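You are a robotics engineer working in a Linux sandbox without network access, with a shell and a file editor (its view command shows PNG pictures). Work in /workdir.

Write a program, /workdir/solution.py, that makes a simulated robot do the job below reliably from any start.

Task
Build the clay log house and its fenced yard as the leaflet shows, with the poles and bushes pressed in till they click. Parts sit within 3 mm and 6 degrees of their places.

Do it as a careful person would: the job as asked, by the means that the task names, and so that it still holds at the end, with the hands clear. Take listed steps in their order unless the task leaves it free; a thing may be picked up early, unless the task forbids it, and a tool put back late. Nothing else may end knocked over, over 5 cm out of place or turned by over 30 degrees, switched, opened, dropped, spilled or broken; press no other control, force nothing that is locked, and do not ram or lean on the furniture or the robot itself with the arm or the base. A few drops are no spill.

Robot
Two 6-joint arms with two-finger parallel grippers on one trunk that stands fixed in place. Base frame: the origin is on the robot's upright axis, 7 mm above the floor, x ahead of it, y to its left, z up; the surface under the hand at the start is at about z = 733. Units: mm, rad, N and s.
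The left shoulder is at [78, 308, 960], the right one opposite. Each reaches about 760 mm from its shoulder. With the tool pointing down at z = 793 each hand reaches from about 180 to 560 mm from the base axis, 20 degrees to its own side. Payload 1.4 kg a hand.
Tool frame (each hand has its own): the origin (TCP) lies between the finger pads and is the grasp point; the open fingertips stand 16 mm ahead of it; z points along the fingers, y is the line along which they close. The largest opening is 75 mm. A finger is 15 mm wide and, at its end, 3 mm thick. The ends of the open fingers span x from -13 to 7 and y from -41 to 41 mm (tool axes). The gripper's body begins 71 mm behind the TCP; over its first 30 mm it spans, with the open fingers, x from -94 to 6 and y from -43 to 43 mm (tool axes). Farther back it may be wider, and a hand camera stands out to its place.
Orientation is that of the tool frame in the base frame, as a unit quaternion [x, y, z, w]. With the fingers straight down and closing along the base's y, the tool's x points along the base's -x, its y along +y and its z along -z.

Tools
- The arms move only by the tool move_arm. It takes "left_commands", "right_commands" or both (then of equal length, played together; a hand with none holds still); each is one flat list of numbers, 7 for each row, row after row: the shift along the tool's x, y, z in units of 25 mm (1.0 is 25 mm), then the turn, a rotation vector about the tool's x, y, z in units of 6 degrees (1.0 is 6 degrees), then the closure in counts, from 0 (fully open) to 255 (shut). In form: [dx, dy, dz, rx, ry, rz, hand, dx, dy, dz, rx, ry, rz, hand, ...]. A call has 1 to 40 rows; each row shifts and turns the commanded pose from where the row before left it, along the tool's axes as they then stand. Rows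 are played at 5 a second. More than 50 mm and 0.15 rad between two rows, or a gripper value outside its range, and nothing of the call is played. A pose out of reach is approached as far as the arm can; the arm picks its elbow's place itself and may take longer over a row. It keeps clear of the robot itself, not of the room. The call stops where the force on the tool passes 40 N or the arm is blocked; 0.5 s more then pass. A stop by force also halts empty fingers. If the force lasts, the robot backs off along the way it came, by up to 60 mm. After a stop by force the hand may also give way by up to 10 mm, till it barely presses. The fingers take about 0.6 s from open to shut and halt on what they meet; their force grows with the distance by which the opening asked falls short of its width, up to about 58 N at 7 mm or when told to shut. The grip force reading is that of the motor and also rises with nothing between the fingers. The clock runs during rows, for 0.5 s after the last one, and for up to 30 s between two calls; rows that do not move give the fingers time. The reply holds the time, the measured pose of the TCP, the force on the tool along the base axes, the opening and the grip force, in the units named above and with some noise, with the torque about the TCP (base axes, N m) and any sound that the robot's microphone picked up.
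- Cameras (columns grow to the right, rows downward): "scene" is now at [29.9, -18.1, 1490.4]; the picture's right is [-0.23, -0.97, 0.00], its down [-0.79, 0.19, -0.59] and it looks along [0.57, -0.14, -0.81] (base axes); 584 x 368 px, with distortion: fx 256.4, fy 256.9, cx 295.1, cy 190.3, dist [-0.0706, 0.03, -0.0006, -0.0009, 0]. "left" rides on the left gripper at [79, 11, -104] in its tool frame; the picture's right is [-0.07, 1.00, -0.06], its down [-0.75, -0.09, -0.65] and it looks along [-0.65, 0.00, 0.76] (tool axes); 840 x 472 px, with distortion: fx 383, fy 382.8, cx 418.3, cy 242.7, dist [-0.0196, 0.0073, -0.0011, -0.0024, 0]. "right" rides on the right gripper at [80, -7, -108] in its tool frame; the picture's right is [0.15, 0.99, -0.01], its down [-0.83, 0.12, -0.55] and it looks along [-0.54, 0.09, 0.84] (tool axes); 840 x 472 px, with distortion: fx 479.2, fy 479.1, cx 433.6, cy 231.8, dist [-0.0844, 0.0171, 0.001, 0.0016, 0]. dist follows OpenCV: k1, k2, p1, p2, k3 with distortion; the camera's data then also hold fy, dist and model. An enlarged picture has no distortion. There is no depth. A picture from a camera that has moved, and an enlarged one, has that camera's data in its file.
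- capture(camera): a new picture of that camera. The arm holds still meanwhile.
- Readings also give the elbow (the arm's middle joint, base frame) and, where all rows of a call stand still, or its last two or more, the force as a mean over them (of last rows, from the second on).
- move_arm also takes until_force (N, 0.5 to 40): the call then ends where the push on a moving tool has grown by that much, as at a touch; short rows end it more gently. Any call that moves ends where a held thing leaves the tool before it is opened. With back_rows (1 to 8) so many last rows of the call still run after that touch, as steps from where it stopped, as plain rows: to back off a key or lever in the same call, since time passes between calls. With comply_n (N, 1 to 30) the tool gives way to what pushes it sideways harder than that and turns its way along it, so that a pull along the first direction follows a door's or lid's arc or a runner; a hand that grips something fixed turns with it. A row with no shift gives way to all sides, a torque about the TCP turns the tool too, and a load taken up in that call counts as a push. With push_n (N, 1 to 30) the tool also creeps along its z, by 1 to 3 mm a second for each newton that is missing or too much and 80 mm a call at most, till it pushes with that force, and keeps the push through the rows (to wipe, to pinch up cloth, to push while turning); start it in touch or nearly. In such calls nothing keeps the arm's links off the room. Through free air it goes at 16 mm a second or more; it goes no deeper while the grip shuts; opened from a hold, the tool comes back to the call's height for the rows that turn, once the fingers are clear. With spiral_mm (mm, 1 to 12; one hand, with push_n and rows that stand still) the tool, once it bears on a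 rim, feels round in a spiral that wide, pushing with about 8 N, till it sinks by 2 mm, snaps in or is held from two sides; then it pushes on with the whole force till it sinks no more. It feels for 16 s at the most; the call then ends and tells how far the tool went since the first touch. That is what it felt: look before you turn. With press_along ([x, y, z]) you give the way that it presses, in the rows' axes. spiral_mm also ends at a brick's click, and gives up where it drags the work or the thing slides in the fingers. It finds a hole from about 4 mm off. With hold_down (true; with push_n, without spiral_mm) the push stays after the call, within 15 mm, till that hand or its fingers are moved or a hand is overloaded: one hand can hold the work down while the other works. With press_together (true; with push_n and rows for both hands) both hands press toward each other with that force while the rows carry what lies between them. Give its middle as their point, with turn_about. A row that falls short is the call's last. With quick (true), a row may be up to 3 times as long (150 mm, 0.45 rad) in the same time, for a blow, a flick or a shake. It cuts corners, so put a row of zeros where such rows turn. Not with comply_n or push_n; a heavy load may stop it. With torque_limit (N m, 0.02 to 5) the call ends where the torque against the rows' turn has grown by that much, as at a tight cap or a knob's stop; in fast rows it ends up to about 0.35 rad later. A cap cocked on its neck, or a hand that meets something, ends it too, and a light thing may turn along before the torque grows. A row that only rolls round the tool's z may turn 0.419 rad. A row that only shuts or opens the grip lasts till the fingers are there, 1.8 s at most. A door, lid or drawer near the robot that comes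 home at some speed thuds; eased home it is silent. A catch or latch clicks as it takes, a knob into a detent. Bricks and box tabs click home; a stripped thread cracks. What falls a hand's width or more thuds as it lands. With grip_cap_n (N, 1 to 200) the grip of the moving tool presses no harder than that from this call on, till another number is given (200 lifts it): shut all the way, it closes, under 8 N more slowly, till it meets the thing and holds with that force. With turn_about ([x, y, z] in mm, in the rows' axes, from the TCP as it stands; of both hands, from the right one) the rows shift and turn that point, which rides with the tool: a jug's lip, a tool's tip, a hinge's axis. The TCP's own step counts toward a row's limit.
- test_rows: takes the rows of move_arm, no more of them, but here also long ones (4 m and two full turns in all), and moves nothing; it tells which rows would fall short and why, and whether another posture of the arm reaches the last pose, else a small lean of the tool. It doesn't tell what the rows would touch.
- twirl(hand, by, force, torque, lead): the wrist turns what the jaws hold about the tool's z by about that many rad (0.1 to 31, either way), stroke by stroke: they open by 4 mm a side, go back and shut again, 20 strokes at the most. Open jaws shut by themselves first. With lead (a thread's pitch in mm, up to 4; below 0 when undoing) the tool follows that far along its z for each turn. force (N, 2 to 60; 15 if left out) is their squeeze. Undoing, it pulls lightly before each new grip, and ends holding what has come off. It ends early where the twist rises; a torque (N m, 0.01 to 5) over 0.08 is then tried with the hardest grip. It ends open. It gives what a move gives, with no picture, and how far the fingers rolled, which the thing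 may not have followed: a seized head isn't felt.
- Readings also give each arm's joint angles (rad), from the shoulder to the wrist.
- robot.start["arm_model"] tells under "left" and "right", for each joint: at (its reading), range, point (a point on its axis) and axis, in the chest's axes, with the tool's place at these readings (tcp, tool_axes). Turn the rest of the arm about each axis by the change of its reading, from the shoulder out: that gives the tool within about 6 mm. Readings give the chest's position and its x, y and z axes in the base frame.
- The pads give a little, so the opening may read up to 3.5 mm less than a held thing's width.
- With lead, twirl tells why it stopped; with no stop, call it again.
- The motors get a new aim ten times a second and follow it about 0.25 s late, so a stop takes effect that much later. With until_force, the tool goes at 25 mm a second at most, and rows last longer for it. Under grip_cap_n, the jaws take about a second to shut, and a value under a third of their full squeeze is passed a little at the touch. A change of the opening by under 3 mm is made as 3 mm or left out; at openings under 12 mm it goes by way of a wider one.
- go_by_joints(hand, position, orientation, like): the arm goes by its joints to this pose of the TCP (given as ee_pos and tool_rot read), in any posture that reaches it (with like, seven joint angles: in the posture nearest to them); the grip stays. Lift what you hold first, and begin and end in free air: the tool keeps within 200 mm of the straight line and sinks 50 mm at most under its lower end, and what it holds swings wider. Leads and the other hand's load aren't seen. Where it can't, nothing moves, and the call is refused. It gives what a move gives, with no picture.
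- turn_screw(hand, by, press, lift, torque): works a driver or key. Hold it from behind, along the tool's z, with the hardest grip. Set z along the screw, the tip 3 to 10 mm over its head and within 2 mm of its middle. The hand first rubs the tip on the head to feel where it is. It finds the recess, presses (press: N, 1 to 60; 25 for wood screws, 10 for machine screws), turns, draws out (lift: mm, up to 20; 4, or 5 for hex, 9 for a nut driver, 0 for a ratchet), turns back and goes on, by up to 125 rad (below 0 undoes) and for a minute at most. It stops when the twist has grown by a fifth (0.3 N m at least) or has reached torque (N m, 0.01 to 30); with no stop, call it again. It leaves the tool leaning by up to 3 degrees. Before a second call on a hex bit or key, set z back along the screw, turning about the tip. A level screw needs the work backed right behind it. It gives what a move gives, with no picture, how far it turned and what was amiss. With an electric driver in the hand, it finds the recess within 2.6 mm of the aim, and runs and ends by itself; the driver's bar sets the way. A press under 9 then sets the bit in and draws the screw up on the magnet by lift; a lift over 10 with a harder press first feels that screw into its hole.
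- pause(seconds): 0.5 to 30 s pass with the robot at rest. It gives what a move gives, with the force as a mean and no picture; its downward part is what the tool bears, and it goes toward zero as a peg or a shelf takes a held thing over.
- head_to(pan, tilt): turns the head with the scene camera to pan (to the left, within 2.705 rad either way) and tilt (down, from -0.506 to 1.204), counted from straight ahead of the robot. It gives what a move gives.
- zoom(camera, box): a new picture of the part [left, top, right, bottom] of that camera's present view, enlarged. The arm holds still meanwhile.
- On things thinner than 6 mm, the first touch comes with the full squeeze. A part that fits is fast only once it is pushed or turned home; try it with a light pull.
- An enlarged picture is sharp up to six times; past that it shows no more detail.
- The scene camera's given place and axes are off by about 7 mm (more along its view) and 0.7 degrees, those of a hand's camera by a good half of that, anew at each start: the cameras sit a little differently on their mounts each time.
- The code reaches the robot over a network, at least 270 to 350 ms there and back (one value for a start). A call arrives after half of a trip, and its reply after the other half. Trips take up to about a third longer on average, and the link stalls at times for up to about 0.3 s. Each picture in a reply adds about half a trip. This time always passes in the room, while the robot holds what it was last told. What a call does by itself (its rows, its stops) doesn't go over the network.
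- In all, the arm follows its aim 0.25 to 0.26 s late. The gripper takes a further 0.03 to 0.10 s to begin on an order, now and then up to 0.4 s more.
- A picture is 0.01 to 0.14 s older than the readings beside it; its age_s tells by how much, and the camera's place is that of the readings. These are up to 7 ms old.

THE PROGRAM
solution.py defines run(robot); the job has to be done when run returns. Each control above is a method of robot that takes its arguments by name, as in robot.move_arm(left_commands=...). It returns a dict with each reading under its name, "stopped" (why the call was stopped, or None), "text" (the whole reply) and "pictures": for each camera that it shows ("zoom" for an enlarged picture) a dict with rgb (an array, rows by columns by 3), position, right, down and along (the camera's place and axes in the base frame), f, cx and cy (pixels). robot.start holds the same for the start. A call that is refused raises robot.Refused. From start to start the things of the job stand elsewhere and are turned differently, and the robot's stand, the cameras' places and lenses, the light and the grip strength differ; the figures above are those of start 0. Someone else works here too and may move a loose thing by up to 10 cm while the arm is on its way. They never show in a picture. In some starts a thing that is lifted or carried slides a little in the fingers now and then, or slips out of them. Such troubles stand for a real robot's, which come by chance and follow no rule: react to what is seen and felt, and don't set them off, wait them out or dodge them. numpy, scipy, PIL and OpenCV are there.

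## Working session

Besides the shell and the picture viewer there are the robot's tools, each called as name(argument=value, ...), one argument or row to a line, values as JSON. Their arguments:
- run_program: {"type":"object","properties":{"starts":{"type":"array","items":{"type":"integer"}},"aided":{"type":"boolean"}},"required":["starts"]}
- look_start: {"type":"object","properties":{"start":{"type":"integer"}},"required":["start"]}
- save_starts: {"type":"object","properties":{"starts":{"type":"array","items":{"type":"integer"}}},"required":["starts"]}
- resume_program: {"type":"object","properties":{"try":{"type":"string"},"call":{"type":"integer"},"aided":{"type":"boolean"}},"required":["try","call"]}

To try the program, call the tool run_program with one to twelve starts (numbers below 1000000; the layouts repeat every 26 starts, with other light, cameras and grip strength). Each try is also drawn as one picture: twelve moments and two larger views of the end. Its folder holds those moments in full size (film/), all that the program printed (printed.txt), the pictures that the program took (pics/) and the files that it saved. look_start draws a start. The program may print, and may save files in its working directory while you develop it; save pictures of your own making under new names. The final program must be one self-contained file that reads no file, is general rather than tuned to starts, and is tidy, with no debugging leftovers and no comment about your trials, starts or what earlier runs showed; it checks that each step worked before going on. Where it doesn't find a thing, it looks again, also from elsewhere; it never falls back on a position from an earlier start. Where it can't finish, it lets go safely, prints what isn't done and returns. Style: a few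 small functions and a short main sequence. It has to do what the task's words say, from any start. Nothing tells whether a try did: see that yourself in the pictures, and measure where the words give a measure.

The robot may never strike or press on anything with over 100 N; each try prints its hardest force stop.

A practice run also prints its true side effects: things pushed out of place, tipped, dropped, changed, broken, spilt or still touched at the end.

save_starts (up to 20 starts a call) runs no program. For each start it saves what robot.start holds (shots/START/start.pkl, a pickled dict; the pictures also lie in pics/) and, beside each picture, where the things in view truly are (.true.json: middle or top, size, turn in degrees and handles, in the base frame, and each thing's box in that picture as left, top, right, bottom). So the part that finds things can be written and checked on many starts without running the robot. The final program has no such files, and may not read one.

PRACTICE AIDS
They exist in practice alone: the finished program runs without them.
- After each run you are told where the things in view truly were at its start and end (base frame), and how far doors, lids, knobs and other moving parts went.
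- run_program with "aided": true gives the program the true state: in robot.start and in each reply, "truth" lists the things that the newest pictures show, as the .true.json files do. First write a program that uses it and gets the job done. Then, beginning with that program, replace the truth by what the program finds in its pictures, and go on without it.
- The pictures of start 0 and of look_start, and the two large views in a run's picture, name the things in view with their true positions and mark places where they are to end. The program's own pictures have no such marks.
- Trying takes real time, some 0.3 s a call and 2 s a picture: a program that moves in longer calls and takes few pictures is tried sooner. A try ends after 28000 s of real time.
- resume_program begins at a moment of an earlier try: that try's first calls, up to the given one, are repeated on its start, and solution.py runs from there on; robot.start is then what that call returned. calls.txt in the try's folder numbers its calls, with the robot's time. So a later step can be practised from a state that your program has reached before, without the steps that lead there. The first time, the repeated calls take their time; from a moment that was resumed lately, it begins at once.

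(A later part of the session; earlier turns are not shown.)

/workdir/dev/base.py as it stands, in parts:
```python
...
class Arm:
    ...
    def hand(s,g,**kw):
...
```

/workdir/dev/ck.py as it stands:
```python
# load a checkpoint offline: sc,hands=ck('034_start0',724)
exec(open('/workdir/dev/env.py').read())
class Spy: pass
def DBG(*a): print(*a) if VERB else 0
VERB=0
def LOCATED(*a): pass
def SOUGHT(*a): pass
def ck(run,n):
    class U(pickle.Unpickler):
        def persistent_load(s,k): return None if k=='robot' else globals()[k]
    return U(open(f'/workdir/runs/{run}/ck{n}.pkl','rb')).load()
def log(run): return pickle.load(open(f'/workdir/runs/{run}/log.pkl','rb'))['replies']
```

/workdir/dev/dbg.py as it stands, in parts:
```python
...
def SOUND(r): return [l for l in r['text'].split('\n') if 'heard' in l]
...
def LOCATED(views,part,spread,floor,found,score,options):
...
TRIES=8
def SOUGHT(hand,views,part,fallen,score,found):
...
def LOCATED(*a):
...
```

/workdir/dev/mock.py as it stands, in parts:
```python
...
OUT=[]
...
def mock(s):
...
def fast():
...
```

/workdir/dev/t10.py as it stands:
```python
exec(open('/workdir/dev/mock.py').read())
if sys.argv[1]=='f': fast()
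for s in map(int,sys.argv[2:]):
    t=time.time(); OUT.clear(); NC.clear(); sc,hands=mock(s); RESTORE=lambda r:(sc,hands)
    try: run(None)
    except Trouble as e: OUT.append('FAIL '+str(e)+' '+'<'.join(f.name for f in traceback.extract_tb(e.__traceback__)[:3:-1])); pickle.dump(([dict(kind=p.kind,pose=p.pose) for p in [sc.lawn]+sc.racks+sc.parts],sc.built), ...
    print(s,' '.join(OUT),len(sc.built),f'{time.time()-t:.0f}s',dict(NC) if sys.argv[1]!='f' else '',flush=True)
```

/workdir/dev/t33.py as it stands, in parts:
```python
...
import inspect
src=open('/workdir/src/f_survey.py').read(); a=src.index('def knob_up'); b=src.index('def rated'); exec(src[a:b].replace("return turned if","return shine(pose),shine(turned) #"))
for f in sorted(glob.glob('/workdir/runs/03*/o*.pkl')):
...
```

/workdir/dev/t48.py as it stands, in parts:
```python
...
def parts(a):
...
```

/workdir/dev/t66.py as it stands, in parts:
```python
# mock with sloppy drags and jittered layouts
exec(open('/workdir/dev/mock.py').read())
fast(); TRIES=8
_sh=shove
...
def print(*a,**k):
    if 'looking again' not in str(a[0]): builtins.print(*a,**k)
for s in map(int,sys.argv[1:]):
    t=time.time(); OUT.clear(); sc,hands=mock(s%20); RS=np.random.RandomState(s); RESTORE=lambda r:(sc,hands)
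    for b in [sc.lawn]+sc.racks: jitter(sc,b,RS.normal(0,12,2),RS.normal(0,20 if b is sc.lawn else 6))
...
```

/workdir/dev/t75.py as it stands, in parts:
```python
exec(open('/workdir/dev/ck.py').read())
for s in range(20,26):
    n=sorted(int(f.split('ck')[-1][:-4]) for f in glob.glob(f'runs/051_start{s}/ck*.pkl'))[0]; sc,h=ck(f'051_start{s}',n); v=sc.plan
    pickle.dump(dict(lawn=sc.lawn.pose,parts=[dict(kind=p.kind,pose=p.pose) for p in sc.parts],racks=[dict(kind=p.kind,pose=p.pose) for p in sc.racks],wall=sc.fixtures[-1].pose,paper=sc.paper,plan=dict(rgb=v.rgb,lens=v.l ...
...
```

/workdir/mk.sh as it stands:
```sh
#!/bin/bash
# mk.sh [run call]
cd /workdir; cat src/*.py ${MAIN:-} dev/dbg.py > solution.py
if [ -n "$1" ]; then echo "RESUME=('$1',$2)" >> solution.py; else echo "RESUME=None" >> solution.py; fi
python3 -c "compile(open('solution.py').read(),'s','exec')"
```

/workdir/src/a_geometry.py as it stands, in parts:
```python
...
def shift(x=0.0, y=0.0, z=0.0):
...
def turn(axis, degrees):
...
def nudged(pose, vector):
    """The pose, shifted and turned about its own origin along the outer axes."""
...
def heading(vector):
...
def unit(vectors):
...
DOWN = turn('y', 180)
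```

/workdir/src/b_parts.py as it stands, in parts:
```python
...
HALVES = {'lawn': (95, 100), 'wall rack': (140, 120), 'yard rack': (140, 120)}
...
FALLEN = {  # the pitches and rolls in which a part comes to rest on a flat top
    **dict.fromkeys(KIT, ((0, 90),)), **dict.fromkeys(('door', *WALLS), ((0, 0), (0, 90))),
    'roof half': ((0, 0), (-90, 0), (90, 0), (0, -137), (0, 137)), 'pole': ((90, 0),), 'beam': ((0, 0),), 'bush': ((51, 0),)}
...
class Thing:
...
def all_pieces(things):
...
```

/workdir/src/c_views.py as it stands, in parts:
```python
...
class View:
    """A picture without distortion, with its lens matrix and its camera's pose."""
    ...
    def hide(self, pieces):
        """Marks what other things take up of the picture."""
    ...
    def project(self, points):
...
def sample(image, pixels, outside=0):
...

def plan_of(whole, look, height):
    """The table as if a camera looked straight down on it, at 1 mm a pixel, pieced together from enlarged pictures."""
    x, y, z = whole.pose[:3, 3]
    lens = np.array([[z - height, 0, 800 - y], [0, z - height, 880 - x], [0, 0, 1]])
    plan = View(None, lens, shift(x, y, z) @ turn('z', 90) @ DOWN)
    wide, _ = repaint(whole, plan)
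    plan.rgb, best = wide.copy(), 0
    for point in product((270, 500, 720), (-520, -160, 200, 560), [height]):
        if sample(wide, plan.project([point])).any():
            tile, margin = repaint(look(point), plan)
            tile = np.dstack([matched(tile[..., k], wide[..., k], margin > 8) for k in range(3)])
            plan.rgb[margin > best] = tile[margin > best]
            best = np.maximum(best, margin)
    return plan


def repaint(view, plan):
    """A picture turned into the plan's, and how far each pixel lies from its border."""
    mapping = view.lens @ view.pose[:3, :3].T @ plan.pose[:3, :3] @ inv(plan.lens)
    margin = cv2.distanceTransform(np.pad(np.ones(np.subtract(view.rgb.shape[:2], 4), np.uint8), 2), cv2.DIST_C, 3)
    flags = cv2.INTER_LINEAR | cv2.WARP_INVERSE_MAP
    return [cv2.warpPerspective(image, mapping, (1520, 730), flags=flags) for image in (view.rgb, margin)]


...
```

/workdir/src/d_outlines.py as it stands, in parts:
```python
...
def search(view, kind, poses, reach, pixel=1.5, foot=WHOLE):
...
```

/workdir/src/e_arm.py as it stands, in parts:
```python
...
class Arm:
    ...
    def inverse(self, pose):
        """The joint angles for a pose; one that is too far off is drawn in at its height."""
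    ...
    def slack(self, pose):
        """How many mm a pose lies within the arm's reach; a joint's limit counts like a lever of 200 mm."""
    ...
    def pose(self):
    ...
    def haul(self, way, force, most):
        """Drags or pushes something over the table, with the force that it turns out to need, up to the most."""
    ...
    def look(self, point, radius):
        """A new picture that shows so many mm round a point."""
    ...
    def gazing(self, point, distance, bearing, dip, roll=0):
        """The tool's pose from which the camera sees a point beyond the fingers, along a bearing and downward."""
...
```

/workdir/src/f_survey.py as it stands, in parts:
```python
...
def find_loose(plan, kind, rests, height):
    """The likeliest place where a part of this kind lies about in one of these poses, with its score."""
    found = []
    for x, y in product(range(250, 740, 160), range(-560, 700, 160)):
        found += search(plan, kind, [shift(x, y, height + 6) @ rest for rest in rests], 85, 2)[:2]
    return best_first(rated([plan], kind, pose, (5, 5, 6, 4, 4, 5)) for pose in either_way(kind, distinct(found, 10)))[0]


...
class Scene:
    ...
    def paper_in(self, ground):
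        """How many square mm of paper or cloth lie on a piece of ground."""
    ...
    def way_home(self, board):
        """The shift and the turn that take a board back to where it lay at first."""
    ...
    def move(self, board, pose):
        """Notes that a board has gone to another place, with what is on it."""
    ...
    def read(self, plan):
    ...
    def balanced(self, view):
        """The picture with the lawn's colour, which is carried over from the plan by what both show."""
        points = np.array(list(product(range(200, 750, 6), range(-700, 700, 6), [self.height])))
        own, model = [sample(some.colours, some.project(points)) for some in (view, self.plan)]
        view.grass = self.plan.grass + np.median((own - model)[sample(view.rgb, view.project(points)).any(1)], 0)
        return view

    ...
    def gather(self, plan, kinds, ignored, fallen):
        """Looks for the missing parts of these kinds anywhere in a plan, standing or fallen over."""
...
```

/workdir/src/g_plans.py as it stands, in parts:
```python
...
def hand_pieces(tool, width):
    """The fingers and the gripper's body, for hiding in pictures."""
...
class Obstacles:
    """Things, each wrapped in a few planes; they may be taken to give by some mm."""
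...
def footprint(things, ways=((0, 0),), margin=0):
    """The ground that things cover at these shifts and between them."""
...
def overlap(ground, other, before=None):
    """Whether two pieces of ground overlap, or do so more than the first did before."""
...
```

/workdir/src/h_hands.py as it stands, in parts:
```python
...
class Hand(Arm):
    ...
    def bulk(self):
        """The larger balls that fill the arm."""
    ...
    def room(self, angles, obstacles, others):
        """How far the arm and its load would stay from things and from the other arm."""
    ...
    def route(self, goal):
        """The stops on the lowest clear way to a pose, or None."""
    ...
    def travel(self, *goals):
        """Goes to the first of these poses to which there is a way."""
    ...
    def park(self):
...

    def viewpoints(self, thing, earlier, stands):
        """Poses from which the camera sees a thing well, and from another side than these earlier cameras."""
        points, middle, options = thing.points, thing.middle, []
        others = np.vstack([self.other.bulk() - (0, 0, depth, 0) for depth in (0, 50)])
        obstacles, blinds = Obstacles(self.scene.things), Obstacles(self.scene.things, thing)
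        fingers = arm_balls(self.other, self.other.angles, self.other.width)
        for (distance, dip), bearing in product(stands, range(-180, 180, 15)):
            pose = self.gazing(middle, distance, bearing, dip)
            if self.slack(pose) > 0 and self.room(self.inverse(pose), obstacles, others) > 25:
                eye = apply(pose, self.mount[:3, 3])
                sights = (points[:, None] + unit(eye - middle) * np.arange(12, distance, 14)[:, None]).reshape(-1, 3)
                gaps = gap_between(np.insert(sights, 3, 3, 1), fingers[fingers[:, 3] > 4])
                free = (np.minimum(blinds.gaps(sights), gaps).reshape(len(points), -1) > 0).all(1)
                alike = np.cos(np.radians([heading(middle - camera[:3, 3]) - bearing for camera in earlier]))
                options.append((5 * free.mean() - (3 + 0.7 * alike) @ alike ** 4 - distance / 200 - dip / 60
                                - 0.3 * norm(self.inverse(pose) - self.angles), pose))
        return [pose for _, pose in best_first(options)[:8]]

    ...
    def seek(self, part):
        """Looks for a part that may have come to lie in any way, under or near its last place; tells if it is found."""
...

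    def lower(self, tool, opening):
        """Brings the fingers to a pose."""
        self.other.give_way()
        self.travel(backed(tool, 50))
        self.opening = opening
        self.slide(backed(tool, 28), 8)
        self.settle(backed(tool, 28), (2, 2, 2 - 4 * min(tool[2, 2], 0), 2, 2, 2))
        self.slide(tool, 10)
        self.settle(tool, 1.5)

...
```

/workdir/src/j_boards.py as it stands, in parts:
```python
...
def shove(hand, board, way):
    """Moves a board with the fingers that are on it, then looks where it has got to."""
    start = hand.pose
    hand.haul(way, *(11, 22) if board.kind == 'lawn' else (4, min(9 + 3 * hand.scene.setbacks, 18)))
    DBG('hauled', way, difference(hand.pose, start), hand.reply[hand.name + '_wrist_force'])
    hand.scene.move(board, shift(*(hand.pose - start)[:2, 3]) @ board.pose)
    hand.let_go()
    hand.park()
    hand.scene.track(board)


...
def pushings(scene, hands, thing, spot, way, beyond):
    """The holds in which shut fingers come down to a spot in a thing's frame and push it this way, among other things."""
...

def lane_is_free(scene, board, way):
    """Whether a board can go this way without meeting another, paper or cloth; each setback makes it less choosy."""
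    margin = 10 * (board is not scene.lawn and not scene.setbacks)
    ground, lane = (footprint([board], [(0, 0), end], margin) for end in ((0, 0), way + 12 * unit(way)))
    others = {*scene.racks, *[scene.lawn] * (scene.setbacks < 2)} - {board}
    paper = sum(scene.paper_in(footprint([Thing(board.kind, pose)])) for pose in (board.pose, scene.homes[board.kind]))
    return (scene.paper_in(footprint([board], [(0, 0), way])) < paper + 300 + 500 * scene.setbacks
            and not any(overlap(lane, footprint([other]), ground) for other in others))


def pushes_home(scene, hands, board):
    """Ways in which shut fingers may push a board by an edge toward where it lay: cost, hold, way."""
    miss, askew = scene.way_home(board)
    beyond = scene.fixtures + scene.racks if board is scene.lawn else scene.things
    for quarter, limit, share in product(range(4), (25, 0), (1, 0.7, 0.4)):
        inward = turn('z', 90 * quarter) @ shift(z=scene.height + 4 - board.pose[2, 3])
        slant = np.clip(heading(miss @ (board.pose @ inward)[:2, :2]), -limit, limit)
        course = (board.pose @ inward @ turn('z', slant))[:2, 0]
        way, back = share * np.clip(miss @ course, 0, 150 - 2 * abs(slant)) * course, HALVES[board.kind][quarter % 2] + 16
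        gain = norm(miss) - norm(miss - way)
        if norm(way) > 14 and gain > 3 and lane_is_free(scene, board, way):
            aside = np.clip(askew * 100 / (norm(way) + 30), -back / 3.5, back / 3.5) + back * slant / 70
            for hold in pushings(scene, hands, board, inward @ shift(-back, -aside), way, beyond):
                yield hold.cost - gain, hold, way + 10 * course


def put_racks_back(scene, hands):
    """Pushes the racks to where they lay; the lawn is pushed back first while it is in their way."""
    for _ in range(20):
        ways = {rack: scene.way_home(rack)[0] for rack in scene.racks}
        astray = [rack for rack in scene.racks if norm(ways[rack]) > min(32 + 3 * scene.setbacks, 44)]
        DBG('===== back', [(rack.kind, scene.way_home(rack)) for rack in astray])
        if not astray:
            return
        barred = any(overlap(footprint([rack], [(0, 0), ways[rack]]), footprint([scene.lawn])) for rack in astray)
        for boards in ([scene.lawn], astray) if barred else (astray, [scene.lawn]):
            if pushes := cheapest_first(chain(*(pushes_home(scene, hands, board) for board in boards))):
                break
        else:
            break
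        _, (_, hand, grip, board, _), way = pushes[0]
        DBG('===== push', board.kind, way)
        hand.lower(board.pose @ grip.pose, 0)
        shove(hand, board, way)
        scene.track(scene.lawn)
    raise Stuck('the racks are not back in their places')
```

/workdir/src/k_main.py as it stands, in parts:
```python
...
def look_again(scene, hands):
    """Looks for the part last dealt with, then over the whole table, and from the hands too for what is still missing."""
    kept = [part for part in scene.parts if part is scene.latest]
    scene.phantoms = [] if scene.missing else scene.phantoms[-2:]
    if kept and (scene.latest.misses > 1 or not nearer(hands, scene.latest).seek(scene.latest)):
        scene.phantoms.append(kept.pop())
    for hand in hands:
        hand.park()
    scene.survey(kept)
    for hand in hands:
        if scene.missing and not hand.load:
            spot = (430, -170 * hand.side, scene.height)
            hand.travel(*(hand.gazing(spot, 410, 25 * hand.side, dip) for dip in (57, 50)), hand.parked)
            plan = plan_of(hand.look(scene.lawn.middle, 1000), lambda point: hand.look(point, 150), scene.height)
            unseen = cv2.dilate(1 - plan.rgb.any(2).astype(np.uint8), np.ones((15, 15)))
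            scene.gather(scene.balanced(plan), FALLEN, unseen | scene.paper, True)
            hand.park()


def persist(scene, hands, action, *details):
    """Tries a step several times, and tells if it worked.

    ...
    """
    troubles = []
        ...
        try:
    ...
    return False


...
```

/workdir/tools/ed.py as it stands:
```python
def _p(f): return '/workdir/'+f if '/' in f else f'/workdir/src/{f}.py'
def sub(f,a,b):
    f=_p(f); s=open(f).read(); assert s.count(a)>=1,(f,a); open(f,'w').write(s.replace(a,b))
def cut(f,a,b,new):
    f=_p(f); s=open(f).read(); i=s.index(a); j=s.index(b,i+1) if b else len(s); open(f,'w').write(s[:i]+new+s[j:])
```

```bash
cd /workdir && sed -i 's/mock(s%20)/mock(s%26)/' dev/t66.py && cat > tools/all.sh <<'E'
export OMP_NUM_THREADS=1 OPENBLAS_NUM_THREADS=1; cd /workdir
(python3 dev/t10.py $1 $(seq 0 12) > /tmp/s0.txt 2>&1 &  python3 dev/t10.py $1 $(seq 13 25) > /tmp/s1.txt 2>&1; wait); cat /tmp/s0.txt /tmp/s1.txt | grep -v "looking again"
E
cat > dev/t80.py <<'E'
# put_racks_back from real end checkpoints, with sloppy pushes
exec(open('/workdir/dev/ck.py').read()); _ck=ck
exec(open('/workdir/dev/mock.py').read())
fast(); TRIES=8; _sh=shove
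def shove(hand,board,way):
    sc=hand.scene; _sh(hand,board,way)
    sc.move(board,nudged(board.pose,np.r_[-unit(way)*RS.uniform(5,15)+RS.normal(0,3,2),0,0,0,RS.normal(0,2+norm(way)/25)]))
    for o in [sc.lawn]+sc.racks:
        n=0
        while o is not board and overlap(footprint([o]),footprint([board])) and n<60: sc.move(o,shift(*3*unit((o.pose-board.pose)[:2,3]))@o.pose); n+=1
        if n: OUT.append(f'SHOVED:{o.kind[:4]}{3*n}')
import builtins
def print(*a,**k):
    if 'looking again' not in str(a[0]): builtins.print(*a,**k)
for d in sys.argv[1:]:
    run_=os.path.basename(d); cks=sorted(int(os.path.basename(f)[2:-4]) for f in glob.glob(d+'/ck*.pkl'))
    n=next((n for n in cks[-3:] if len(_ck(run_,n)[0].built)==20),None)
    if n is None: continue
    for seed in range(2):
        sc,hands=_ck(run_,n); RS=np.random.RandomState(seed); OUT.clear(); t=time.time()
        w0=[sc.way_home(r)[0].round().astype(int).tolist() for r in sc.racks]
        ok=persist(sc,hands,put_racks_back)
        if OUT: print(run_,w0 if not seed else '',' '.join(OUT).replace('the racks are not back in their places',''),ok,[(round(norm(sc.way_home(r)[0])),round(sc.way_home(r)[1])) for r in sc.racks],'%.0fs'%(time.time()-t),flush=True)
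E
export OMP_NUM_THREADS=1 OPENBLAS_NUM_THREADS=1; (python3 dev/t80.py runs/051_* runs/050_* > /tmp/a0.txt 2>&1 & python3 dev/t80.py runs/04[4-9]_* > /tmp/a1.txt 2>&1; wait); cat /tmp/a0.txt /tmp/a1.txt | sed 's/push://g' | cut -c1-330
```

```text
051_start104 [[0, 0], [47, -64]] yard[59,-2] lawn[0,-106] yard[-20,-71] True [(0, 0), (20, -3)] 2s
051_start104  yard[59,-2] lawn[0,-106] yard[-16,-65] True [(0, 0), (11, 10)] 2s
051_start107 [[0, 0], [182, 113]] TROUBLE  TROUBLE  yard[100,45] SHOVED:lawn69 lawn[54,95] yard[70,84] yard[65,-6] True [(0, 0), (17, -4)] 5s
051_start107  TROUBLE  TROUBLE  yard[100,45] SHOVED:lawn48 lawn[54,95] yard[59,92] SHOVED:lawn30 yard[80,-23] True [(0, 0), (12, 19)] 5s
051_start108 [[134, 74], [0, 0]] TROUBLE  TROUBLE  wall[101,42] SHOVED:lawn57 lawn[62,90] wall[44,50] True [(18, 3), (0, 0)] 4s
051_start108  TROUBLE  TROUBLE  wall[101,42] SHOVED:lawn45 lawn[62,90] wall[40,59] True [(32, 13), (0, 0)] 4s
051_start115 [[0, 0], [91, 186]] lawn[41,27] lawn[45,20] lawn[38,121] lawn[15,108] yard[-35,155] yard[136,44] True [(0, 0), (15, 0)] 4s
051_start115  lawn[41,27] lawn[43,24] lawn[42,107] lawn[52,110] yard[-35,155] yard[133,48] True [(0, 0), (10, -18)] 4s
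051_start117 [[141, -52], [0, 0]] wall[123,-45] True [(30, 20), (0, 0)] 1s
051_start117  wall[123,-45] True [(29, 12), (0, 0)] 1s
051_start118 [[127, 3], [0, 0]] wall[137,2] True [(8, 19), (0, 0)] 1s
051_start118  wall[137,2] True [(6, 10), (0, 0)] 1s
051_start24 [[0, 0], [111, 137]] TROUBLE  yard[36,34] SHOVED:lawn3 lawn[0,79] lawn[0,109] yard[-16,104] yard[89,22] True [(0, 0), (2, 7)] 4s
051_start24  TROUBLE  yard[36,34] TROUBLE  yard[21,107] SHOVED:lawn87 lawn[0,49] yard[67,16] True [(0, 0), (10, 13)] 5s
051_start25 [[75, -2], [41, 18]] lawn[45,65] wall[85,-2] yard[51,17] True [(2, -2), (19, -10)] 3s
051_start25  lawn[45,65] wall[85,-2] yard[51,17] True [(7, 1), (15, 6)] 3s
050_start79 [[0, 0], [70, 0]] yard[80,0] True [(0, 0), (11, 12)] 1s
050_start79  yard[80,0] True [(0, 0), (13, 6)] 1s
050_start81 [[33, 2], [155, 89]] wall[42,4] TROUBLE  TROUBLE  yard[99,46] SHOVED:lawn45 lawn[44,100] yard[89,39] True [(11, 6), (16, -3)] 6s
050_start81  wall[42,4] TROUBLE  TROUBLE  yard[99,46] SHOVED:lawn54 lawn[44,100] yard[97,35] True [(14, 2), (13, 10)] 6s
050_start82 [[118, 83], [0, 2]] TROUBLE  wall[57,0] lawn[62,90] lawn[44,61] wall[62,90] True [(26, 7), (2, 0)] 3s
050_start82  TROUBLE  wall[57,0] TROUBLE  wall[54,95] SHOVED:lawn78 wall[52,-7] True [(7, 13), (2, 0)] 4s
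050_start85 [[110, -24], [31, -10]] wall[115,15] yard[40,-13] wall[-3,-42] True [(25, 5), (13, -1)] 2s
050_start85  wall[115,15] yard[40,-13] wall[0,-26] wall[1,-33] True [(19, 13), (7, 1)] 2s
050_start89 [[1, 1], [92, 182]] TROUBLE  TROUBLE  yard[25,106] SHOVED:lawn108 lawn[43,101] yard[51,97] True [(1, 0), (32, 1)] 3s
050_start89  TROUBLE  TROUBLE  yard[25,106] SHOVED:lawn90 yard[38,102] SHOVED:lawn93 yard[64,-5] True [(1, 0), (11, 20)] 4s
050_start92 [[127, 3], [7, 2]] wall[137,2] True [(9, 19), (7, 0)] 1s
050_start92  wall[137,2] True [(5, 10), (7, 0)] 1s
050_start97 [[-20, -3], [85, -8]] yard[94,-9] True [(20, -3), (8, 7)] 1s
050_start97  yard[94,-9] True [(20, -3), (4, 0)] 1s
```

```bash
cd /workdir && cat > dev/t81.py <<'E'
exec(open('/workdir/dev/ck.py').read())
ims=[]
for run_ in sys.argv[1:]:
    cks=sorted(int(os.path.basename(f)[2:-4]) for f in glob.glob(f'runs/{run_}/ck*.pkl'))
    n=next((n for n in cks[-3:] if len(ck(run_,n)[0].built)==20),None); sc,hands=ck(run_,n)
    im=np.full((330,640,3),255,np.uint8)
    def px(g): g=g.reshape(-1,2); return np.c_[(600-g[:,1])/2,(780-g[:,0])/2].astype(np.int32)
    pm=cv2.resize(sc.paper[100:730,200:1480],None,fx=.5,fy=.5); im[:315][pm>0]=220
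    for b in [sc.lawn]+sc.racks:
        cv2.polylines(im,[px(footprint([b]))],True,(0,150,0) if b is sc.lawn else (0,0,200),2); cv2.polylines(im,[px(footprint([Thing(b.kind,sc.homes[b.kind])]))],True,(150,150,150),1)
    for f in sc.fixtures[1::2]: cv2.polylines(im,[px(footprint([f]))],True,(0,0,0),1)
    cv2.putText(im,run_,(5,15),0,.5,(0,0,0)); ims.append(im)
    board=sc.lawn; miss,askew=sc.way_home(board); print(run_,miss.round(),round(askew))
    for quarter,limit in product(range(4),(25,0)):
        inward = turn('z', 90 * quarter) @ shift(z=sc.height + 4 - board.pose[2, 3])
        slant = np.clip(heading(miss @ (board.pose @ inward)[:2, :2]), -limit, limit)
        course = (board.pose @ inward @ turn('z', slant))[:2, 0]
        way, back = .4 * np.clip(miss @ course, 0, 150 - 2 * abs(slant)) * course, HALVES[board.kind][quarter % 2] + 16
        if norm(way)>14:
            aside=np.clip(askew * 100 / (norm(way) + 30), -back / 3.5, back / 3.5) + back * slant / 70
            print('  ',quarter,round(slant),way.round(),'lane',lane_is_free(sc,board,way),(board.pose@inward@shift(-back,-aside))[:2,3].round(),[len(pushings(sc,hands,board,inward@shift(-back,-aside)@turn('y',l),way,sc.fixtures+sc.racks)) for l in (20,10,0,-10,-20,-35)])
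cv2.imwrite('v/a.png',np.vstack([np.hstack(ims[i:i+2]) for i in range(0,len(ims),2)]))
E
python3 dev/t81.py 051_start107 051_start108 051_start24 050_start81 050_start82 050_start89
```

```text
051_start107 [172. 148.] 8
   1 25 [38. 14.] lane True [238. -66.] [0, 0, 0, 0, 0, 0]
   1 0 [60. -5.] lane True [242. -22.] [0, 0, 0, 0, 0, 0]
   2 -25 [20. 35.] lane True [ 320. -132.] [0, 0, 0, 0, 0, 0]
   2 0 [ 5. 60.] lane True [ 358. -135.] [0, 0, 0, 0, 0, 0]
051_start108 [168. 109.] 3
   2 25 [39. 11.] lane True [246.  30.] [0, 0, 0, 0, 0, 0]
   2 0 [ 58. -10.] lane True [253.  70.] [0, 0, 0, 0, 0, 0]
   3 -25 [23. 33.] lane True [307. -53.] [0, 0, 0, 0, 0, 0]
   3 0 [ 9. 54.] lane True [347. -60.] [0, 0, 0, 0, 0, 0]
051_start24 [101. 189.] -34
   1 25 [25. 31.] lane True [270. -58.] [0, 1, 0, 3, 3, 0]
   1 0 [54. 26.] lane True [252. -20.] [0, 0, 0, 1, 0, 0]
   2 -25 [-0. 40.] lane True [ 355. -131.] [0, 0, 0, 0, 0, 0]
   2 0 [-22.  46.] lane True [ 390. -114.] [0, 0, 0, 0, 0, 0]
050_start81 [181. 129.] 2
   1 25 [36. 17.] lane True [233. -52.] [0, 0, 0, 0, 0, 0]
   1 0 [60.  1.] lane True [232. -10.] [0, 0, 0, 0, 0, 0]
   2 -25 [16. 37.] lane True [ 313. -118.] [0, 0, 0, 0, 0, 0]
   2 0 [-1. 50.] lane True [ 352. -117.] [0, 0, 0, 0, 0, 0]
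050_start82 [171. 113.] 4
   2 25 [39. 11.] lane True [246.  29.] [0, 0, 0, 0, 0, 0]
   2 0 [ 59. -10.] lane True [253.  69.] [0, 0, 0, 0, 0, 0]
   3 -25 [23. 33.] lane True [308. -54.] [0, 0, 0, 0, 0, 0]
   3 0 [ 9. 55.] lane True [348. -60.] [0, 0, 0, 0, 0, 0]
050_start89 [137. 242.] 22
   1 25 [36. 18.] lane True [238. -91.] [0, 0, 0, 0, 0, 0]
   1 0 [58.  2.] lane False [236. -43.] [0, 0, 0, 0, 0, 0]
   2 -25 [16. 37.] lane True [ 347. -125.] [0, 0, 0, 0, 0, 0]
   2 0 [-2. 60.] lane True [ 380. -124.] [0, 0, 0, 0, 0, 0]
```

View /workdir/v/a.png

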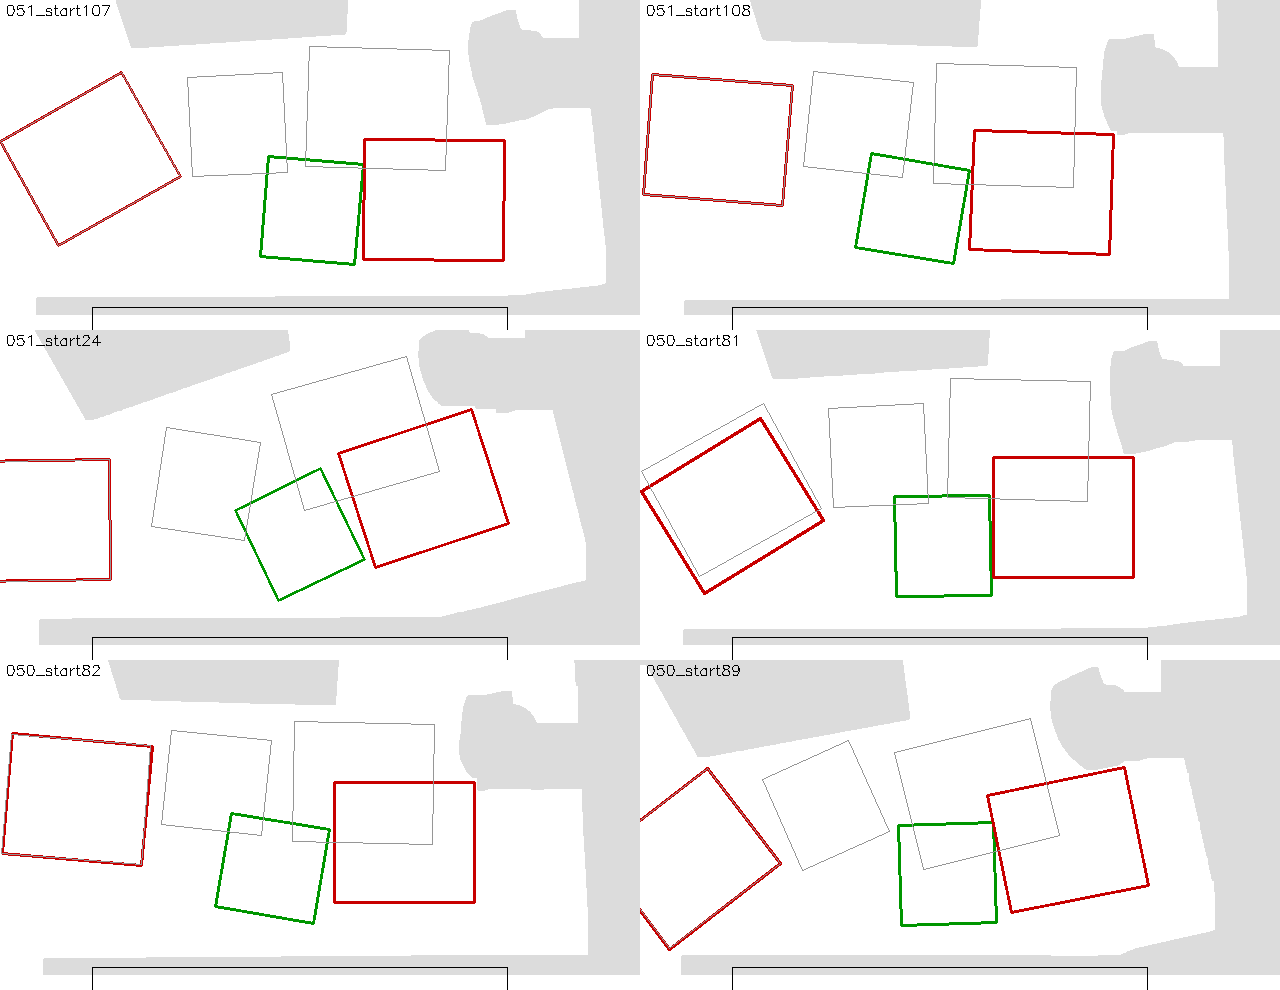

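```bash
cd /workdir && python3 - <<'E'
exec(open('tools/ed.py').read())
cut('j_boards','def lane_is_free(','def pushes_home(','''def lane_is_free(scene, board, way):
    """Whether a board can go this way without meeting another, paper or cloth; each setback makes it less choosy.

    A rack may push the lawn along for a short way, if that lies squarely ahead.
    """
    margin = 10 * (board is not scene.lawn and not scene.setbacks)
    ground, lane = (footprint([board], [(0, 0), end], margin) for end in ((0, 0), way + 12 * unit(way)))
    ahead = unit(way) @ unit((scene.lawn.pose - board.pose)[:2, 3]) > max(0.95 - 0.15 * scene.setbacks, 0.1)
    others = {*scene.racks, board if ahead and norm(way) < 70 and lane_is_free(scene, scene.lawn, way) else scene.lawn} - {board}
    paper = sum(scene.paper_in(footprint([Thing(board.kind, pose)])) for pose in (board.pose, scene.homes[board.kind]))
    return (scene.paper_in(footprint([board], [(0, 0), way])) < paper + 300 + 500 * scene.setbacks
            and not any(overlap(lane, footprint([other]), ground) for other in others))


''')
sub('j_boards','''    start = hand.pose
    hand.haul(way, *(11, 22) if board.kind == 'lawn' else (4, min(9 + 3 * hand.scene.setbacks, 18)))
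''','''    start, heavy = hand.pose, overlap(footprint([board], [way]), footprint([hand.scene.lawn]))
    hand.haul(way, *(11, 22) if board.kind == 'lawn' else (4, min(9 + 3 * hand.scene.setbacks + 12 * heavy, 22)))
''')
E
export OMP_NUM_THREADS=1 OPENBLAS_NUM_THREADS=1; (python3 dev/t80.py runs/051_*  > /tmp/a0.txt 2>&1 & python3 dev/t80.py runs/050_* > /tmp/a1.txt 2>&1; wait); cat /tmp/a0.txt /tmp/a1.txt | grep -E "SHOV|TROUB|False|lawn" | sed 's/push://g' | cut -c1-330; ls runs/051_start107/ck* runs/051_start24/ck* -tr | tail -60 | awk -F/ '{print $2,$3}' | sort -V | awk '{a[$1]=a[$1]" "$2} END{for(k in a) print k,a[k]}'
```

```text
051_start104 [[0, 0], [47, -64]] yard[59,-2] lawn[0,-106] yard[-20,-71] True [(0, 0), (20, -3)] 2s
051_start104  yard[59,-2] lawn[0,-106] yard[-16,-65] True [(0, 0), (11, 10)] 2s
051_start107 [[0, 0], [182, 113]] yard[0,55] SHOVED:lawn54 yard[68,-12] TROUBLE  yard[14,76] SHOVED:lawn48 yard[153,8] True [(0, 0), (17, -6)] 5s
051_start107  yard[0,55] SHOVED:lawn45 yard[5,65] SHOVED:lawn66 yard[69,-10] SHOVED:lawn18 yard[155,-38] yard[18,43] True [(0, 0), (23, 14)] 4s
051_start108 [[134, 74], [0, 0]] wall[2,65] SHOVED:lawn54 wall[100,-22] lawn[62,90] wall[44,56] True [(24, 10), (0, 0)] 3s
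051_start108  wall[2,65] SHOVED:lawn42 wall[148,-18] lawn[62,90] wall[21,46] True [(9, 16), (0, 0)] 3s
051_start115 [[0, 0], [91, 186]] lawn[41,27] lawn[45,20] lawn[38,121] lawn[15,108] yard[-35,155] yard[136,44] True [(0, 0), (15, 0)] 4s
051_start115  lawn[41,27] lawn[43,24] lawn[42,107] lawn[52,110] yard[-35,155] yard[133,48] True [(0, 0), (10, -18)] 4s
051_start24 [[0, 0], [111, 137]] yard[-23,73] SHOVED:lawn60 yard[62,7] lawn[-1,109] yard[-6,68] yard[69,15] True [(0, 0), (2, 10)] 4s
051_start24  yard[-23,73] SHOVED:lawn51 yard[65,14] lawn[-1,109] yard[24,86] yard[52,-21] True [(0, 0), (4, 5)] 4s
051_start25 [[75, -2], [41, 18]] lawn[45,65] wall[85,-2] yard[51,17] True [(2, -2), (19, -10)] 3s
051_start25  lawn[45,65] wall[85,-2] yard[51,17] True [(7, 1), (15, 6)] 3s
050_start81 [[33, 2], [155, 89]] wall[42,4] yard[0,72] SHOVED:lawn66 yard[159,-2] yard[39,37] True [(11, 6), (14, -24)] 4s
050_start81  wall[42,4] yard[0,72] SHOVED:lawn72 yard[159,-10] yard[34,44] True [(14, 2), (27, 16)] 4s
050_start82 [[118, 83], [0, 2]] wall[0,67] SHOVED:lawn57 wall[125,-23] wall[15,50] SHOVED:lawn6 True [(8, 0), (2, 0)] 2s
050_start82  wall[0,67] SHOVED:lawn45 wall[134,-12] lawn[62,90] wall[19,41] True [(9, 14), (2, 0)] 3s
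050_start89 [[1, 1], [92, 182]] yard[-13,68] SHOVED:lawn54 yard[0,58] SHOVED:lawn48 yard[54,0] yard[-14,77] SHOVED:lawn48 yard[96,21] SHOVED:lawn6 True [(1, 0), (9, 4)] 4s
050_start89  yard[-13,68] SHOVED:lawn48 yard[-5,55] SHOVED:lawn48 yard[63,3] SHOVED:lawn6 yard[42,-1] SHOVED:lawn3 lawn[43,101] yard[7,68] yard[59,22] True [(1, 0), (2, 19)] 5s
051_start107  ck64.pkl ck99.pkl ck176.pkl ck275.pkl ck302.pkl ck334.pkl ck361.pkl ck393.pkl ck421.pkl ck448.pkl ck480.pkl ck507.pkl ck538.pkl ck568.pkl ck621.pkl ck664.pkl ck701.pkl ck738.pkl ck764.pkl ck808.pkl ck833.pkl ck863.pkl ck890.pkl ck920.pkl
051_start24  ck64.pkl ck198.pkl ck231.pkl ck262.pkl ck292.pkl ck320.pkl ck349.pkl ck397.pkl ck426.pkl ck465.pkl ck492.pkl ck522.pkl ck553.pkl ck579.pkl ck610.pkl ck636.pkl ck664.pkl ck691.pkl ck716.pkl ck748.pkl ck779.pkl ck817.pkl
```

```bash
cd /workdir && for f in runs/04[4-9]*/dbg.txt runs/05[01]*/dbg.txt; do grep -A3 -E "===== push (wall|yard)" $f | grep -E "push| rack " | sed -E 's/\[[0-9]+ [0-9]+s\]//; s/ +/ /g' | paste -sd' ' | sed 's/===== push/\n/g' | grep rack | awk '{print $3,$4,$5,"->",$NF}'; done | tr -d '[]' | paste -sd'|' | cut -c1-2500; grep -n "def search" -A40 src/d_outlines.py | head -70
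```

```text
116.4 9.2 rack -> -0.5|14.2 48.1 rack -> 0.5|112.3 -39.8 rack -> |15.5 43.8 rack -> 0.5|86.6 8.3 rack -> -1.5|-16.3 68.1 rack -> |-22. 99.3 rack -> 0.5|152.2 35.1 rack -> 19.5| 73.1 -15.5 -> |45.6 4.8 rack -> |126.9 -92.2 rack -> |132.3 -12.7 rack -> |78.8 12.5 rack -> |84.6 14.2 rack -> -1.5|83.5 12.5 rack -> -1.5| 50.8 -10.8 -> |106.7 -0.9 rack -> |87.1 16.9 rack -> |48.1 9.3 rack -> |61.4 -4.8 rack -> | -2.8 -34.9 -> |79.6 7.  -> -0.5|33.2 20.4 rack -> | 0. 45.7 -> |160. -0. rack -> | 0. 26.6 -> 0.5| 0. 43.1 -> 0.5|126.4 1.1 rack -> |-0.3 34.3 rack -> |115.3 15.2 rack -> |41.5 -5.8 rack -> | 6.4 -48.4 -> -0.5|-14. 68.6 rack -> 0.5|-9.5 44.8 rack -> |134.7 28.6 rack -> |-7.5 35.4 rack -> | 97.7 -10.3 -> -1.5| 3.8 29.1 -> 1.|44.3 -5.  -> -0.5|85.5 25.3 rack -> -1.5|59.3 -2.6 rack -> -0.5| -1.8 -35. -> -0.5| 0.5 55.6 -> -0.5|115. -2. rack -> -0.5|38.1 -1.  -> | 1.3 51.1 -> |43.2 -1.1 rack -> | 1.4 41.5 -> 0.5|141.8 -3.7 rack -> -0.5| 1.2 33.2 -> 0.5|-36. 155.9 rack -> |138.8 32.  -> 0.5|128.4 -88.3 rack -> |24.3 36.7 rack -> 1.5|136. -13.1 rack -> |-14.9 46.  -> |-8.4 25.8 rack -> |152.1 49.4 rack -> |80.2 19.3 rack -> |48.5 -5.1 rack -> -1.5
66:def search(view, kind, poses, reach, pixel=1.5, foot=WHOLE):
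67-    return best_first(sweep(view, kind, poses, reach, pixel, foot))
68-
69-
70-def edges_near(view, kind, pose, foot, reach):
71-    """For each point of the visible outline, how far outside it the shape's colour ends, and how clearly."""
72-    scale = view.scale(pose[:3, 3])
73-    points, normals, stuffs = outline(view, kind, pose, 1.2, foot)
74-    pixels = view.project(points)
75-    free = sample(view.cover, pixels + normals * scale, 1) == 0
76-    points, normals, stuffs, pixels = points[free], normals[free], stuffs[free], pixels[free]
77-    if len(points) == 0:
78-        return points, normals, np.zeros(0), np.zeros(0)
79-    step = max(0.2, 0.5 / scale)
80-    count = int(reach / step) + 5
81-    offsets = step * np.arange(-count, count + 1)
82-    profiles = sample(view.colours, pixels[:, None] + scale * offsets[:, None] * normals[:, None])
83-    unlike = np.zeros(profiles.shape[:2])
84-    for stuff in set(stuffs):
85-        own = profiles[stuffs == stuff]
86-        inner = own[:, abs(offsets + 1.5).argmin()]
87-        tones = np.array_split(inner[inner[:, 0].argsort()], 3 if list(SHAPES[kind])[stuff] == 'roses' else 1)
88-        unlike[stuffs == stuff] = np.min([norm(own - np.median(tone, 0), axis=2) for tone in tones if len(tone)], 0)
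89-    rise = unlike[:, 5:-1] - unlike[:, 1:-5]
90-    before, top, after = rise[:, :-2], rise[:, 1:-1].clip(0), rise[:, 2:]
91-    clear = (top >= np.maximum(before, after)) * top / (top + 0.08) / (1 + (unlike[:, :-8] / 0.4) ** 2)
92-    best = np.arange(len(points)), (clear / (1 + (offsets[4:-4] / reach) ** 2)).argmax(1)
93-    return points, normals, offsets[4:-4][best[1]] + step * vertex(before[best], top[best], after[best]), clear[best]
94-
95-
96-def fit(views, kind, guess, spread, foot=WHOLE):
97-    """The pose that best suits the pictures and a guess with this spread, and how much of the outline shows."""
98-    pose, firmness = guess, np.diag(1.0 / np.square(spread))
99-    for reach in (4, 3, 2, 1.5):
100-        slopes, offsets, clear = [], [], []
101-        for view in views:
102-            points, normals, gaps, strengths = edges_near(view, kind, pose, foot, reach)
103-            own = apply(inv(pose), points)
104-            moves = [view.project(apply(pose @ twist(0.01 * axis), own)) - view.project(points) for axis in np.eye(6)]
105-            slopes.append((moves * normals).sum(2).T / 0.01 / view.scale(pose[:3, 3]))
106-            offsets.append(gaps)
```

```bash
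cd /workdir && cat > /tmp/t.py <<'E'
exec(open('/workdir/dev/mock.py').read())
res={}
for s in (22,0,13,7):
  sc,hands=mock(s); h=hands[1]; obstacles=Obstacles(sc.things); others=h.other.bulk()
  pts=np.array([(x,y,sc.height+12) for x in range(40,200,10) for y in range(-680,1,10) if x>=175 or y<-440]); 
  for spot in [(150,-480),(150,-550),(200,-450),(200,-520),(200,-380)]:
    for d,dip,b in product((260,300,340,380),(40,50,60),range(-180,180,15)):
        p=h.gazing((*spot,sc.height),d,b,dip)
        if h.slack(p)>10 and h.room(h.inverse(p),obstacles,others)>30:
            v=View(np.zeros((472,840,3),np.uint8),h.lens,p@h.mount); v.hide(all_pieces(sc.fixtures[1:2])+hand_pieces(p,75))
            seen=sample(v.cover,v.project(pts),1)==0
            res.setdefault((spot,d,b,dip),[]).append((seen[pts[:,1]<-440].mean().round(2),seen[pts[:,1]>=-440].mean().round(2)))
for k,v in sorted([kv for kv in res.items() if len(kv[1])==4],key=lambda kv:-np.min(np.array(kv[1])@(1,.5)))[:14]: print(k,np.array(v).min(0))
E
python3 /tmp/t.py; grep -n "def sweep" -A28 src/d_outlines.py
```

```text
((200, -450), 380, -15, 60) [0.87 0.6 ]
((150, -550), 380, -15, 40) [0.92 0.4 ]
((150, -550), 380, -15, 50) [0.92 0.4 ]
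((150, -550), 380, -15, 60) [0.91 0.4 ]
((150, -550), 380, -30, 50) [0.92 0.36]
((150, -550), 380, -30, 60) [0.9  0.38]
((150, -550), 340, -15, 40) [0.9  0.33]
((150, -550), 340, -15, 50) [0.88 0.33]
((150, -550), 340, -15, 60) [0.87 0.33]
((150, -550), 340, -30, 60) [0.86 0.31]
((200, -520), 380, -15, 50) [0.82 0.43]
((200, -450), 380, -120, 60) [0.86 0.29]
((150, -550), 260, 0, 40) [0.85 0.3 ]
((150, -550), 380, -45, 60) [0.89 0.19]
41:def sweep(view, kind, poses, reach, pixel, foot=WHOLE):
42-    """Slides the outline from each pose by up to so many mm; gives for each the best score, with its pose."""
43-    shrink = 1 / pixel / view.scale(poses[0][:3, 3])
44-    field, steps, found = edge_field(view, shrink, pixel).copy(), int(reach / pixel) + 1, []
45-    field[cv2.resize(view.cover, field.shape[1::-1]) > 0] = 0
46-    for pose in poses:
47-        points, normals, _ = outline(view, kind, pose, pixel, foot)
48-        pixels = (view.project(points) * shrink + (shrink - 1) / 2).round().astype(int)
49-        low, size = pixels.min(0), np.ptp(pixels, axis=0) + 1
50-        template = np.zeros((size[1], size[0], 2), np.float32)
51-        np.add.at(template, tuple((pixels - low).T[::-1]), np.c_[normals ** 2 @ (1, -1), 2 * normals.prod(1)])
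52-        start = np.clip(low - steps, -size // 2, field.shape[1::-1])
53-        span = np.maximum(np.minimum(low + steps, field.shape[1::-1] - size // 2) - start, 2) + size
54-        window = cv2.warpAffine(field, np.c_[np.eye(2), -start], span.tolist(), flags=cv2.INTER_NEAREST)
55-        scores = cv2.matchTemplate(window, template, cv2.TM_CCORR) / len(points)
56-        sight = points.mean(0) - view.pose[:3, 3]
57-        ray = view.ray(view.project(points.mean(0)) + (start + summit(scores) - low) / shrink)
58-        found.append((scores.max(), shift(*ray * (sight[2] / ray[2] if ray[2] < -0.3 else norm(sight)) - sight) @ pose))
59-    return found
60-
61-
62-def best_first(options):
63-    return sorted(options, key=lambda option: -option[0])
64-
65-
66-def search(view, kind, poses, reach, pixel=1.5, foot=WHOLE):
67-    return best_first(sweep(view, kind, poses, reach, pixel, foot))
68-
69-
```

```bash
cd /workdir && python3 - <<'E'
exec(open('tools/ed.py').read())
sub('c_views','def plan_of(whole, look, height):','def plan_of(whole, look, height, rows=730):')
sub('c_views','''    plan = View(None, lens, shift(x, y, z) @ turn('z', 90) @ DOWN)''','''    plan = View(np.zeros((rows, 1520, 3)), lens, shift(x, y, z) @ turn('z', 90) @ DOWN)''')
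sub('c_views','cv2.warpPerspective(image, mapping, (1520, 730), flags=flags)','cv2.warpPerspective(image, mapping, plan.rgb.shape[1::-1], flags=flags)')
sub('f_survey','''    for x, y in product(range(250, 740, 160), range(-560, 700, 160)):
        found += search(plan, kind, [shift(x, y, height + 6) @ rest for rest in rests], 85, 2)[:2]
''','''    for spot in product(range(90, 740, 160), range(-560, 700, 160), [height + 6]):
        if plan.project(spot)[1] < len(plan.rgb):
            found += search(plan, kind, [shift(*spot) @ rest for rest in rests], 85, 2)[:2]
''')
sub('f_survey','''        view.grass = self.plan.grass + np.median((own - model)[sample(view.rgb, view.project(points)).any(1)], 0)
''','''        shown = sample(view.rgb, view.project(points)).any(1)
        view.grass = self.plan.grass + (np.median((own - model)[shown], 0) if shown.any() else 0)
''')
sub('h_hands','''    def lower(self, tool, opening):''','''    def scout(self, spot, bearing):
        """Looks round a spot on the table for the missing parts, and notes those that a closer look bears out."""
        scene, known = self.scene, len(self.scene.parts)
        self.travel(*(self.gazing(spot, distance, bearing, dip) for distance, dip in product((410, 370), (57, 50))))
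        plan = plan_of(self.look(spot, 1000), lambda point: self.look(point, 150), scene.height, 850)
        unseen = cv2.dilate(1 - plan.rgb.any(2).astype(np.uint8), np.ones((15, 15)))
        unseen[:len(scene.paper)] |= scene.paper
        scene.gather(scene.balanced(plan), FALLEN, unseen, True)
        SCOUTED(scene, plan)
        for part in scene.parts[known:]:
            if not self.seek(part):
                scene.parts.remove(part)
                scene.phantoms.append(part)
        self.park()

    def lower(self, tool, opening):''')
cut('k_main','''    for hand in hands:
        if scene.missing and not hand.load:''','def persist(','''    for (x, y, bearing), hand in product(((430, -170, 25), (200, -450, -120)), hands[::-1]):
        if scene.missing and not hand.load:
            with suppress(Stuck):
                hand.scout(np.array([x, y * hand.side, scene.height]), bearing * hand.side)


''')
open('dev/dbg.py','a').write('''
def SCOUTED(sc,v):
    im=np.ascontiguousarray(v.rgb[...,::-1]); im[cv2.morphologyEx(v.cover,cv2.MORPH_GRADIENT,np.ones((2,2)))>0]=(255,0,255)
    for t in sc.parts: cv2.circle(im,tuple(int(k) for k in v.project(t.middle)),20,(255,255,0))
    cv2.imwrite(f'h{SPY.n}.jpg',im)
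''')
E
cat tools/final.py; cat > /tmp/t.py <<'E'
exec(open('/workdir/dev/mock.py').read())
for s in range(0,26,2):
  sc,hands=mock(s); o=[]
  for (x, y, bearing), h in product(((430, -170, 25), (200, -450, -120)), hands[::-1]):
    spot=np.array([x,y*h.side,sc.height]); o.append(''.join('01'[h.route(h.gazing(spot,d,bearing*h.side,dip)) is not None] for d,dip in product((410,370),(57,50))))
  print(s,o,[round(hands[1].slack(hands[1].gazing((200,-450,sc.height),d,-120,dip))) for d,dip in product((410,370),(57,50))])
E
python3 /tmp/t.py
```

```text
import glob,re
s=''.join(open(f).read() for f in sorted(glob.glob('/workdir/src/*.py')))
def sub(a,b):
    global s
    assert a in s,a
    s=s.replace(a,b)
s=re.sub(r"(?m)^ *(if [^\n]*: )?(DBG|LOCATED|SOUGHT|SURVEYED|TROUBLE|CKPT)\(.*\n",'',s)
s=re.sub(r"(?m)^ *STATE\[.*\n",'',s)
sub('''    if RESUME: scene, hands = RESTORE(robot)
    else:
        hands = [Hand(robot, 'left'), Hand(robot, 'right')]
        scene = find_work(robot, hands)
''','''    hands = [Hand(robot, 'left'), Hand(robot, 'right')]
    scene = find_work(robot, hands)
''')
sub('''    if not scene.built:
        persist(''','    persist(')
sub('''    for kind, place in list(chain(*STEPS))[len(scene.built):]:
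        if not persist''','''    for kind, place in chain(*STEPS):
        if not persist''')
sub('range(TRIES)','range(10)')
s=re.sub(r'\n+# -------','\n\n\n# -------',s)
s=re.sub(r'\n{4,}','\n\n\n',s).rstrip()+'\n'
assert not re.search(r'\b(DBG|SOUND|LOCATED|SOUGHT|SURVEYED|TROUBLE|CKPT|RESTORE|RESUME|STATE|TRIES)\b',s)
compile(s,'s','exec'); open('/workdir/solution.py','w').write(s); print(s.count('\n'),'lines')
0 ['1111', '1111', '1010', '1111'] [-4, -54, 19, -31]
2 ['1111', '1111', '1111', '1010'] [5, -13, 33, 10]
4 ['1111', '1111', '1111', '1011'] [28, -14, 55, 10]
6 ['1111', '1111', '1111', '1011'] [22, -25, 45, -1]
8 ['1111', '1111', '1011', '1111'] [4, -44, 27, -20]
10 ['1111', '1111', '1011', '1011'] [6, -26, 33, -3]
12 ['1111', '1111', '1010', '1011'] [-13, -62, 12, -38]
14 ['1111', '1111', '1011', '1011'] [5, -42, 29, -18]
16 ['1111', '1111', '1010', '1011'] [-12, -64, 11, -39]
18 ['1111', '1111', '1011', '0011'] [-3, -41, 24, -17]
20 ['1111', '1111', '1111', '1011'] [-3, -15, 24, 8]
22 ['1111', '1111', '1111', '1001'] [4, -16, 31, 7]
24 ['1111', '1111', '1011', '1111'] [2, -33, 31, -10]
```

```bash
cd /workdir && python3 - <<'E'
exec(open('tools/ed.py').read())
sub('h_hands','def viewpoints(self, thing, earlier, stands):','def viewpoints(self, thing, earlier, stands, bearings=range(-180, 180, 15)):')
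sub('h_hands','in product(stands, range(-180, 180, 15)):','in product(stands, bearings):')
sub('h_hands','def scout(self, spot, bearing):','def scout(self, spot, distance, bearing):')
sub('h_hands','''        self.travel(*(self.gazing(spot, distance, bearing, dip) for distance, dip in product((410, 370), (57, 50))))
''','''        self.travel(*self.viewpoints(Thing('bush', shift(*spot)), [], product([distance], (55, 62)), [bearing]))
''')
sub('k_main','''    for (x, y, bearing), hand in product(((430, -170, 25), (200, -450, -120)), hands[::-1]):''','''    for (x, y, distance, bearing), hand in product(((430, -170, 410, 25), (200, -450, 370, -120)), hands[::-1]):''')
sub('k_main','scene.height]), bearing * hand.side)','scene.height]), distance, bearing * hand.side)')
sub('tools/final.py','DBG|LOCATED|SOUGHT|','DBG|LOCATED|SOUGHT|SCOUTED|')
sub('tools/final.py','DBG|SOUND|','DBG|SOUND|SCOUTED|')
E
./mk.sh 051_start22 230
```

```text
(no output)
```

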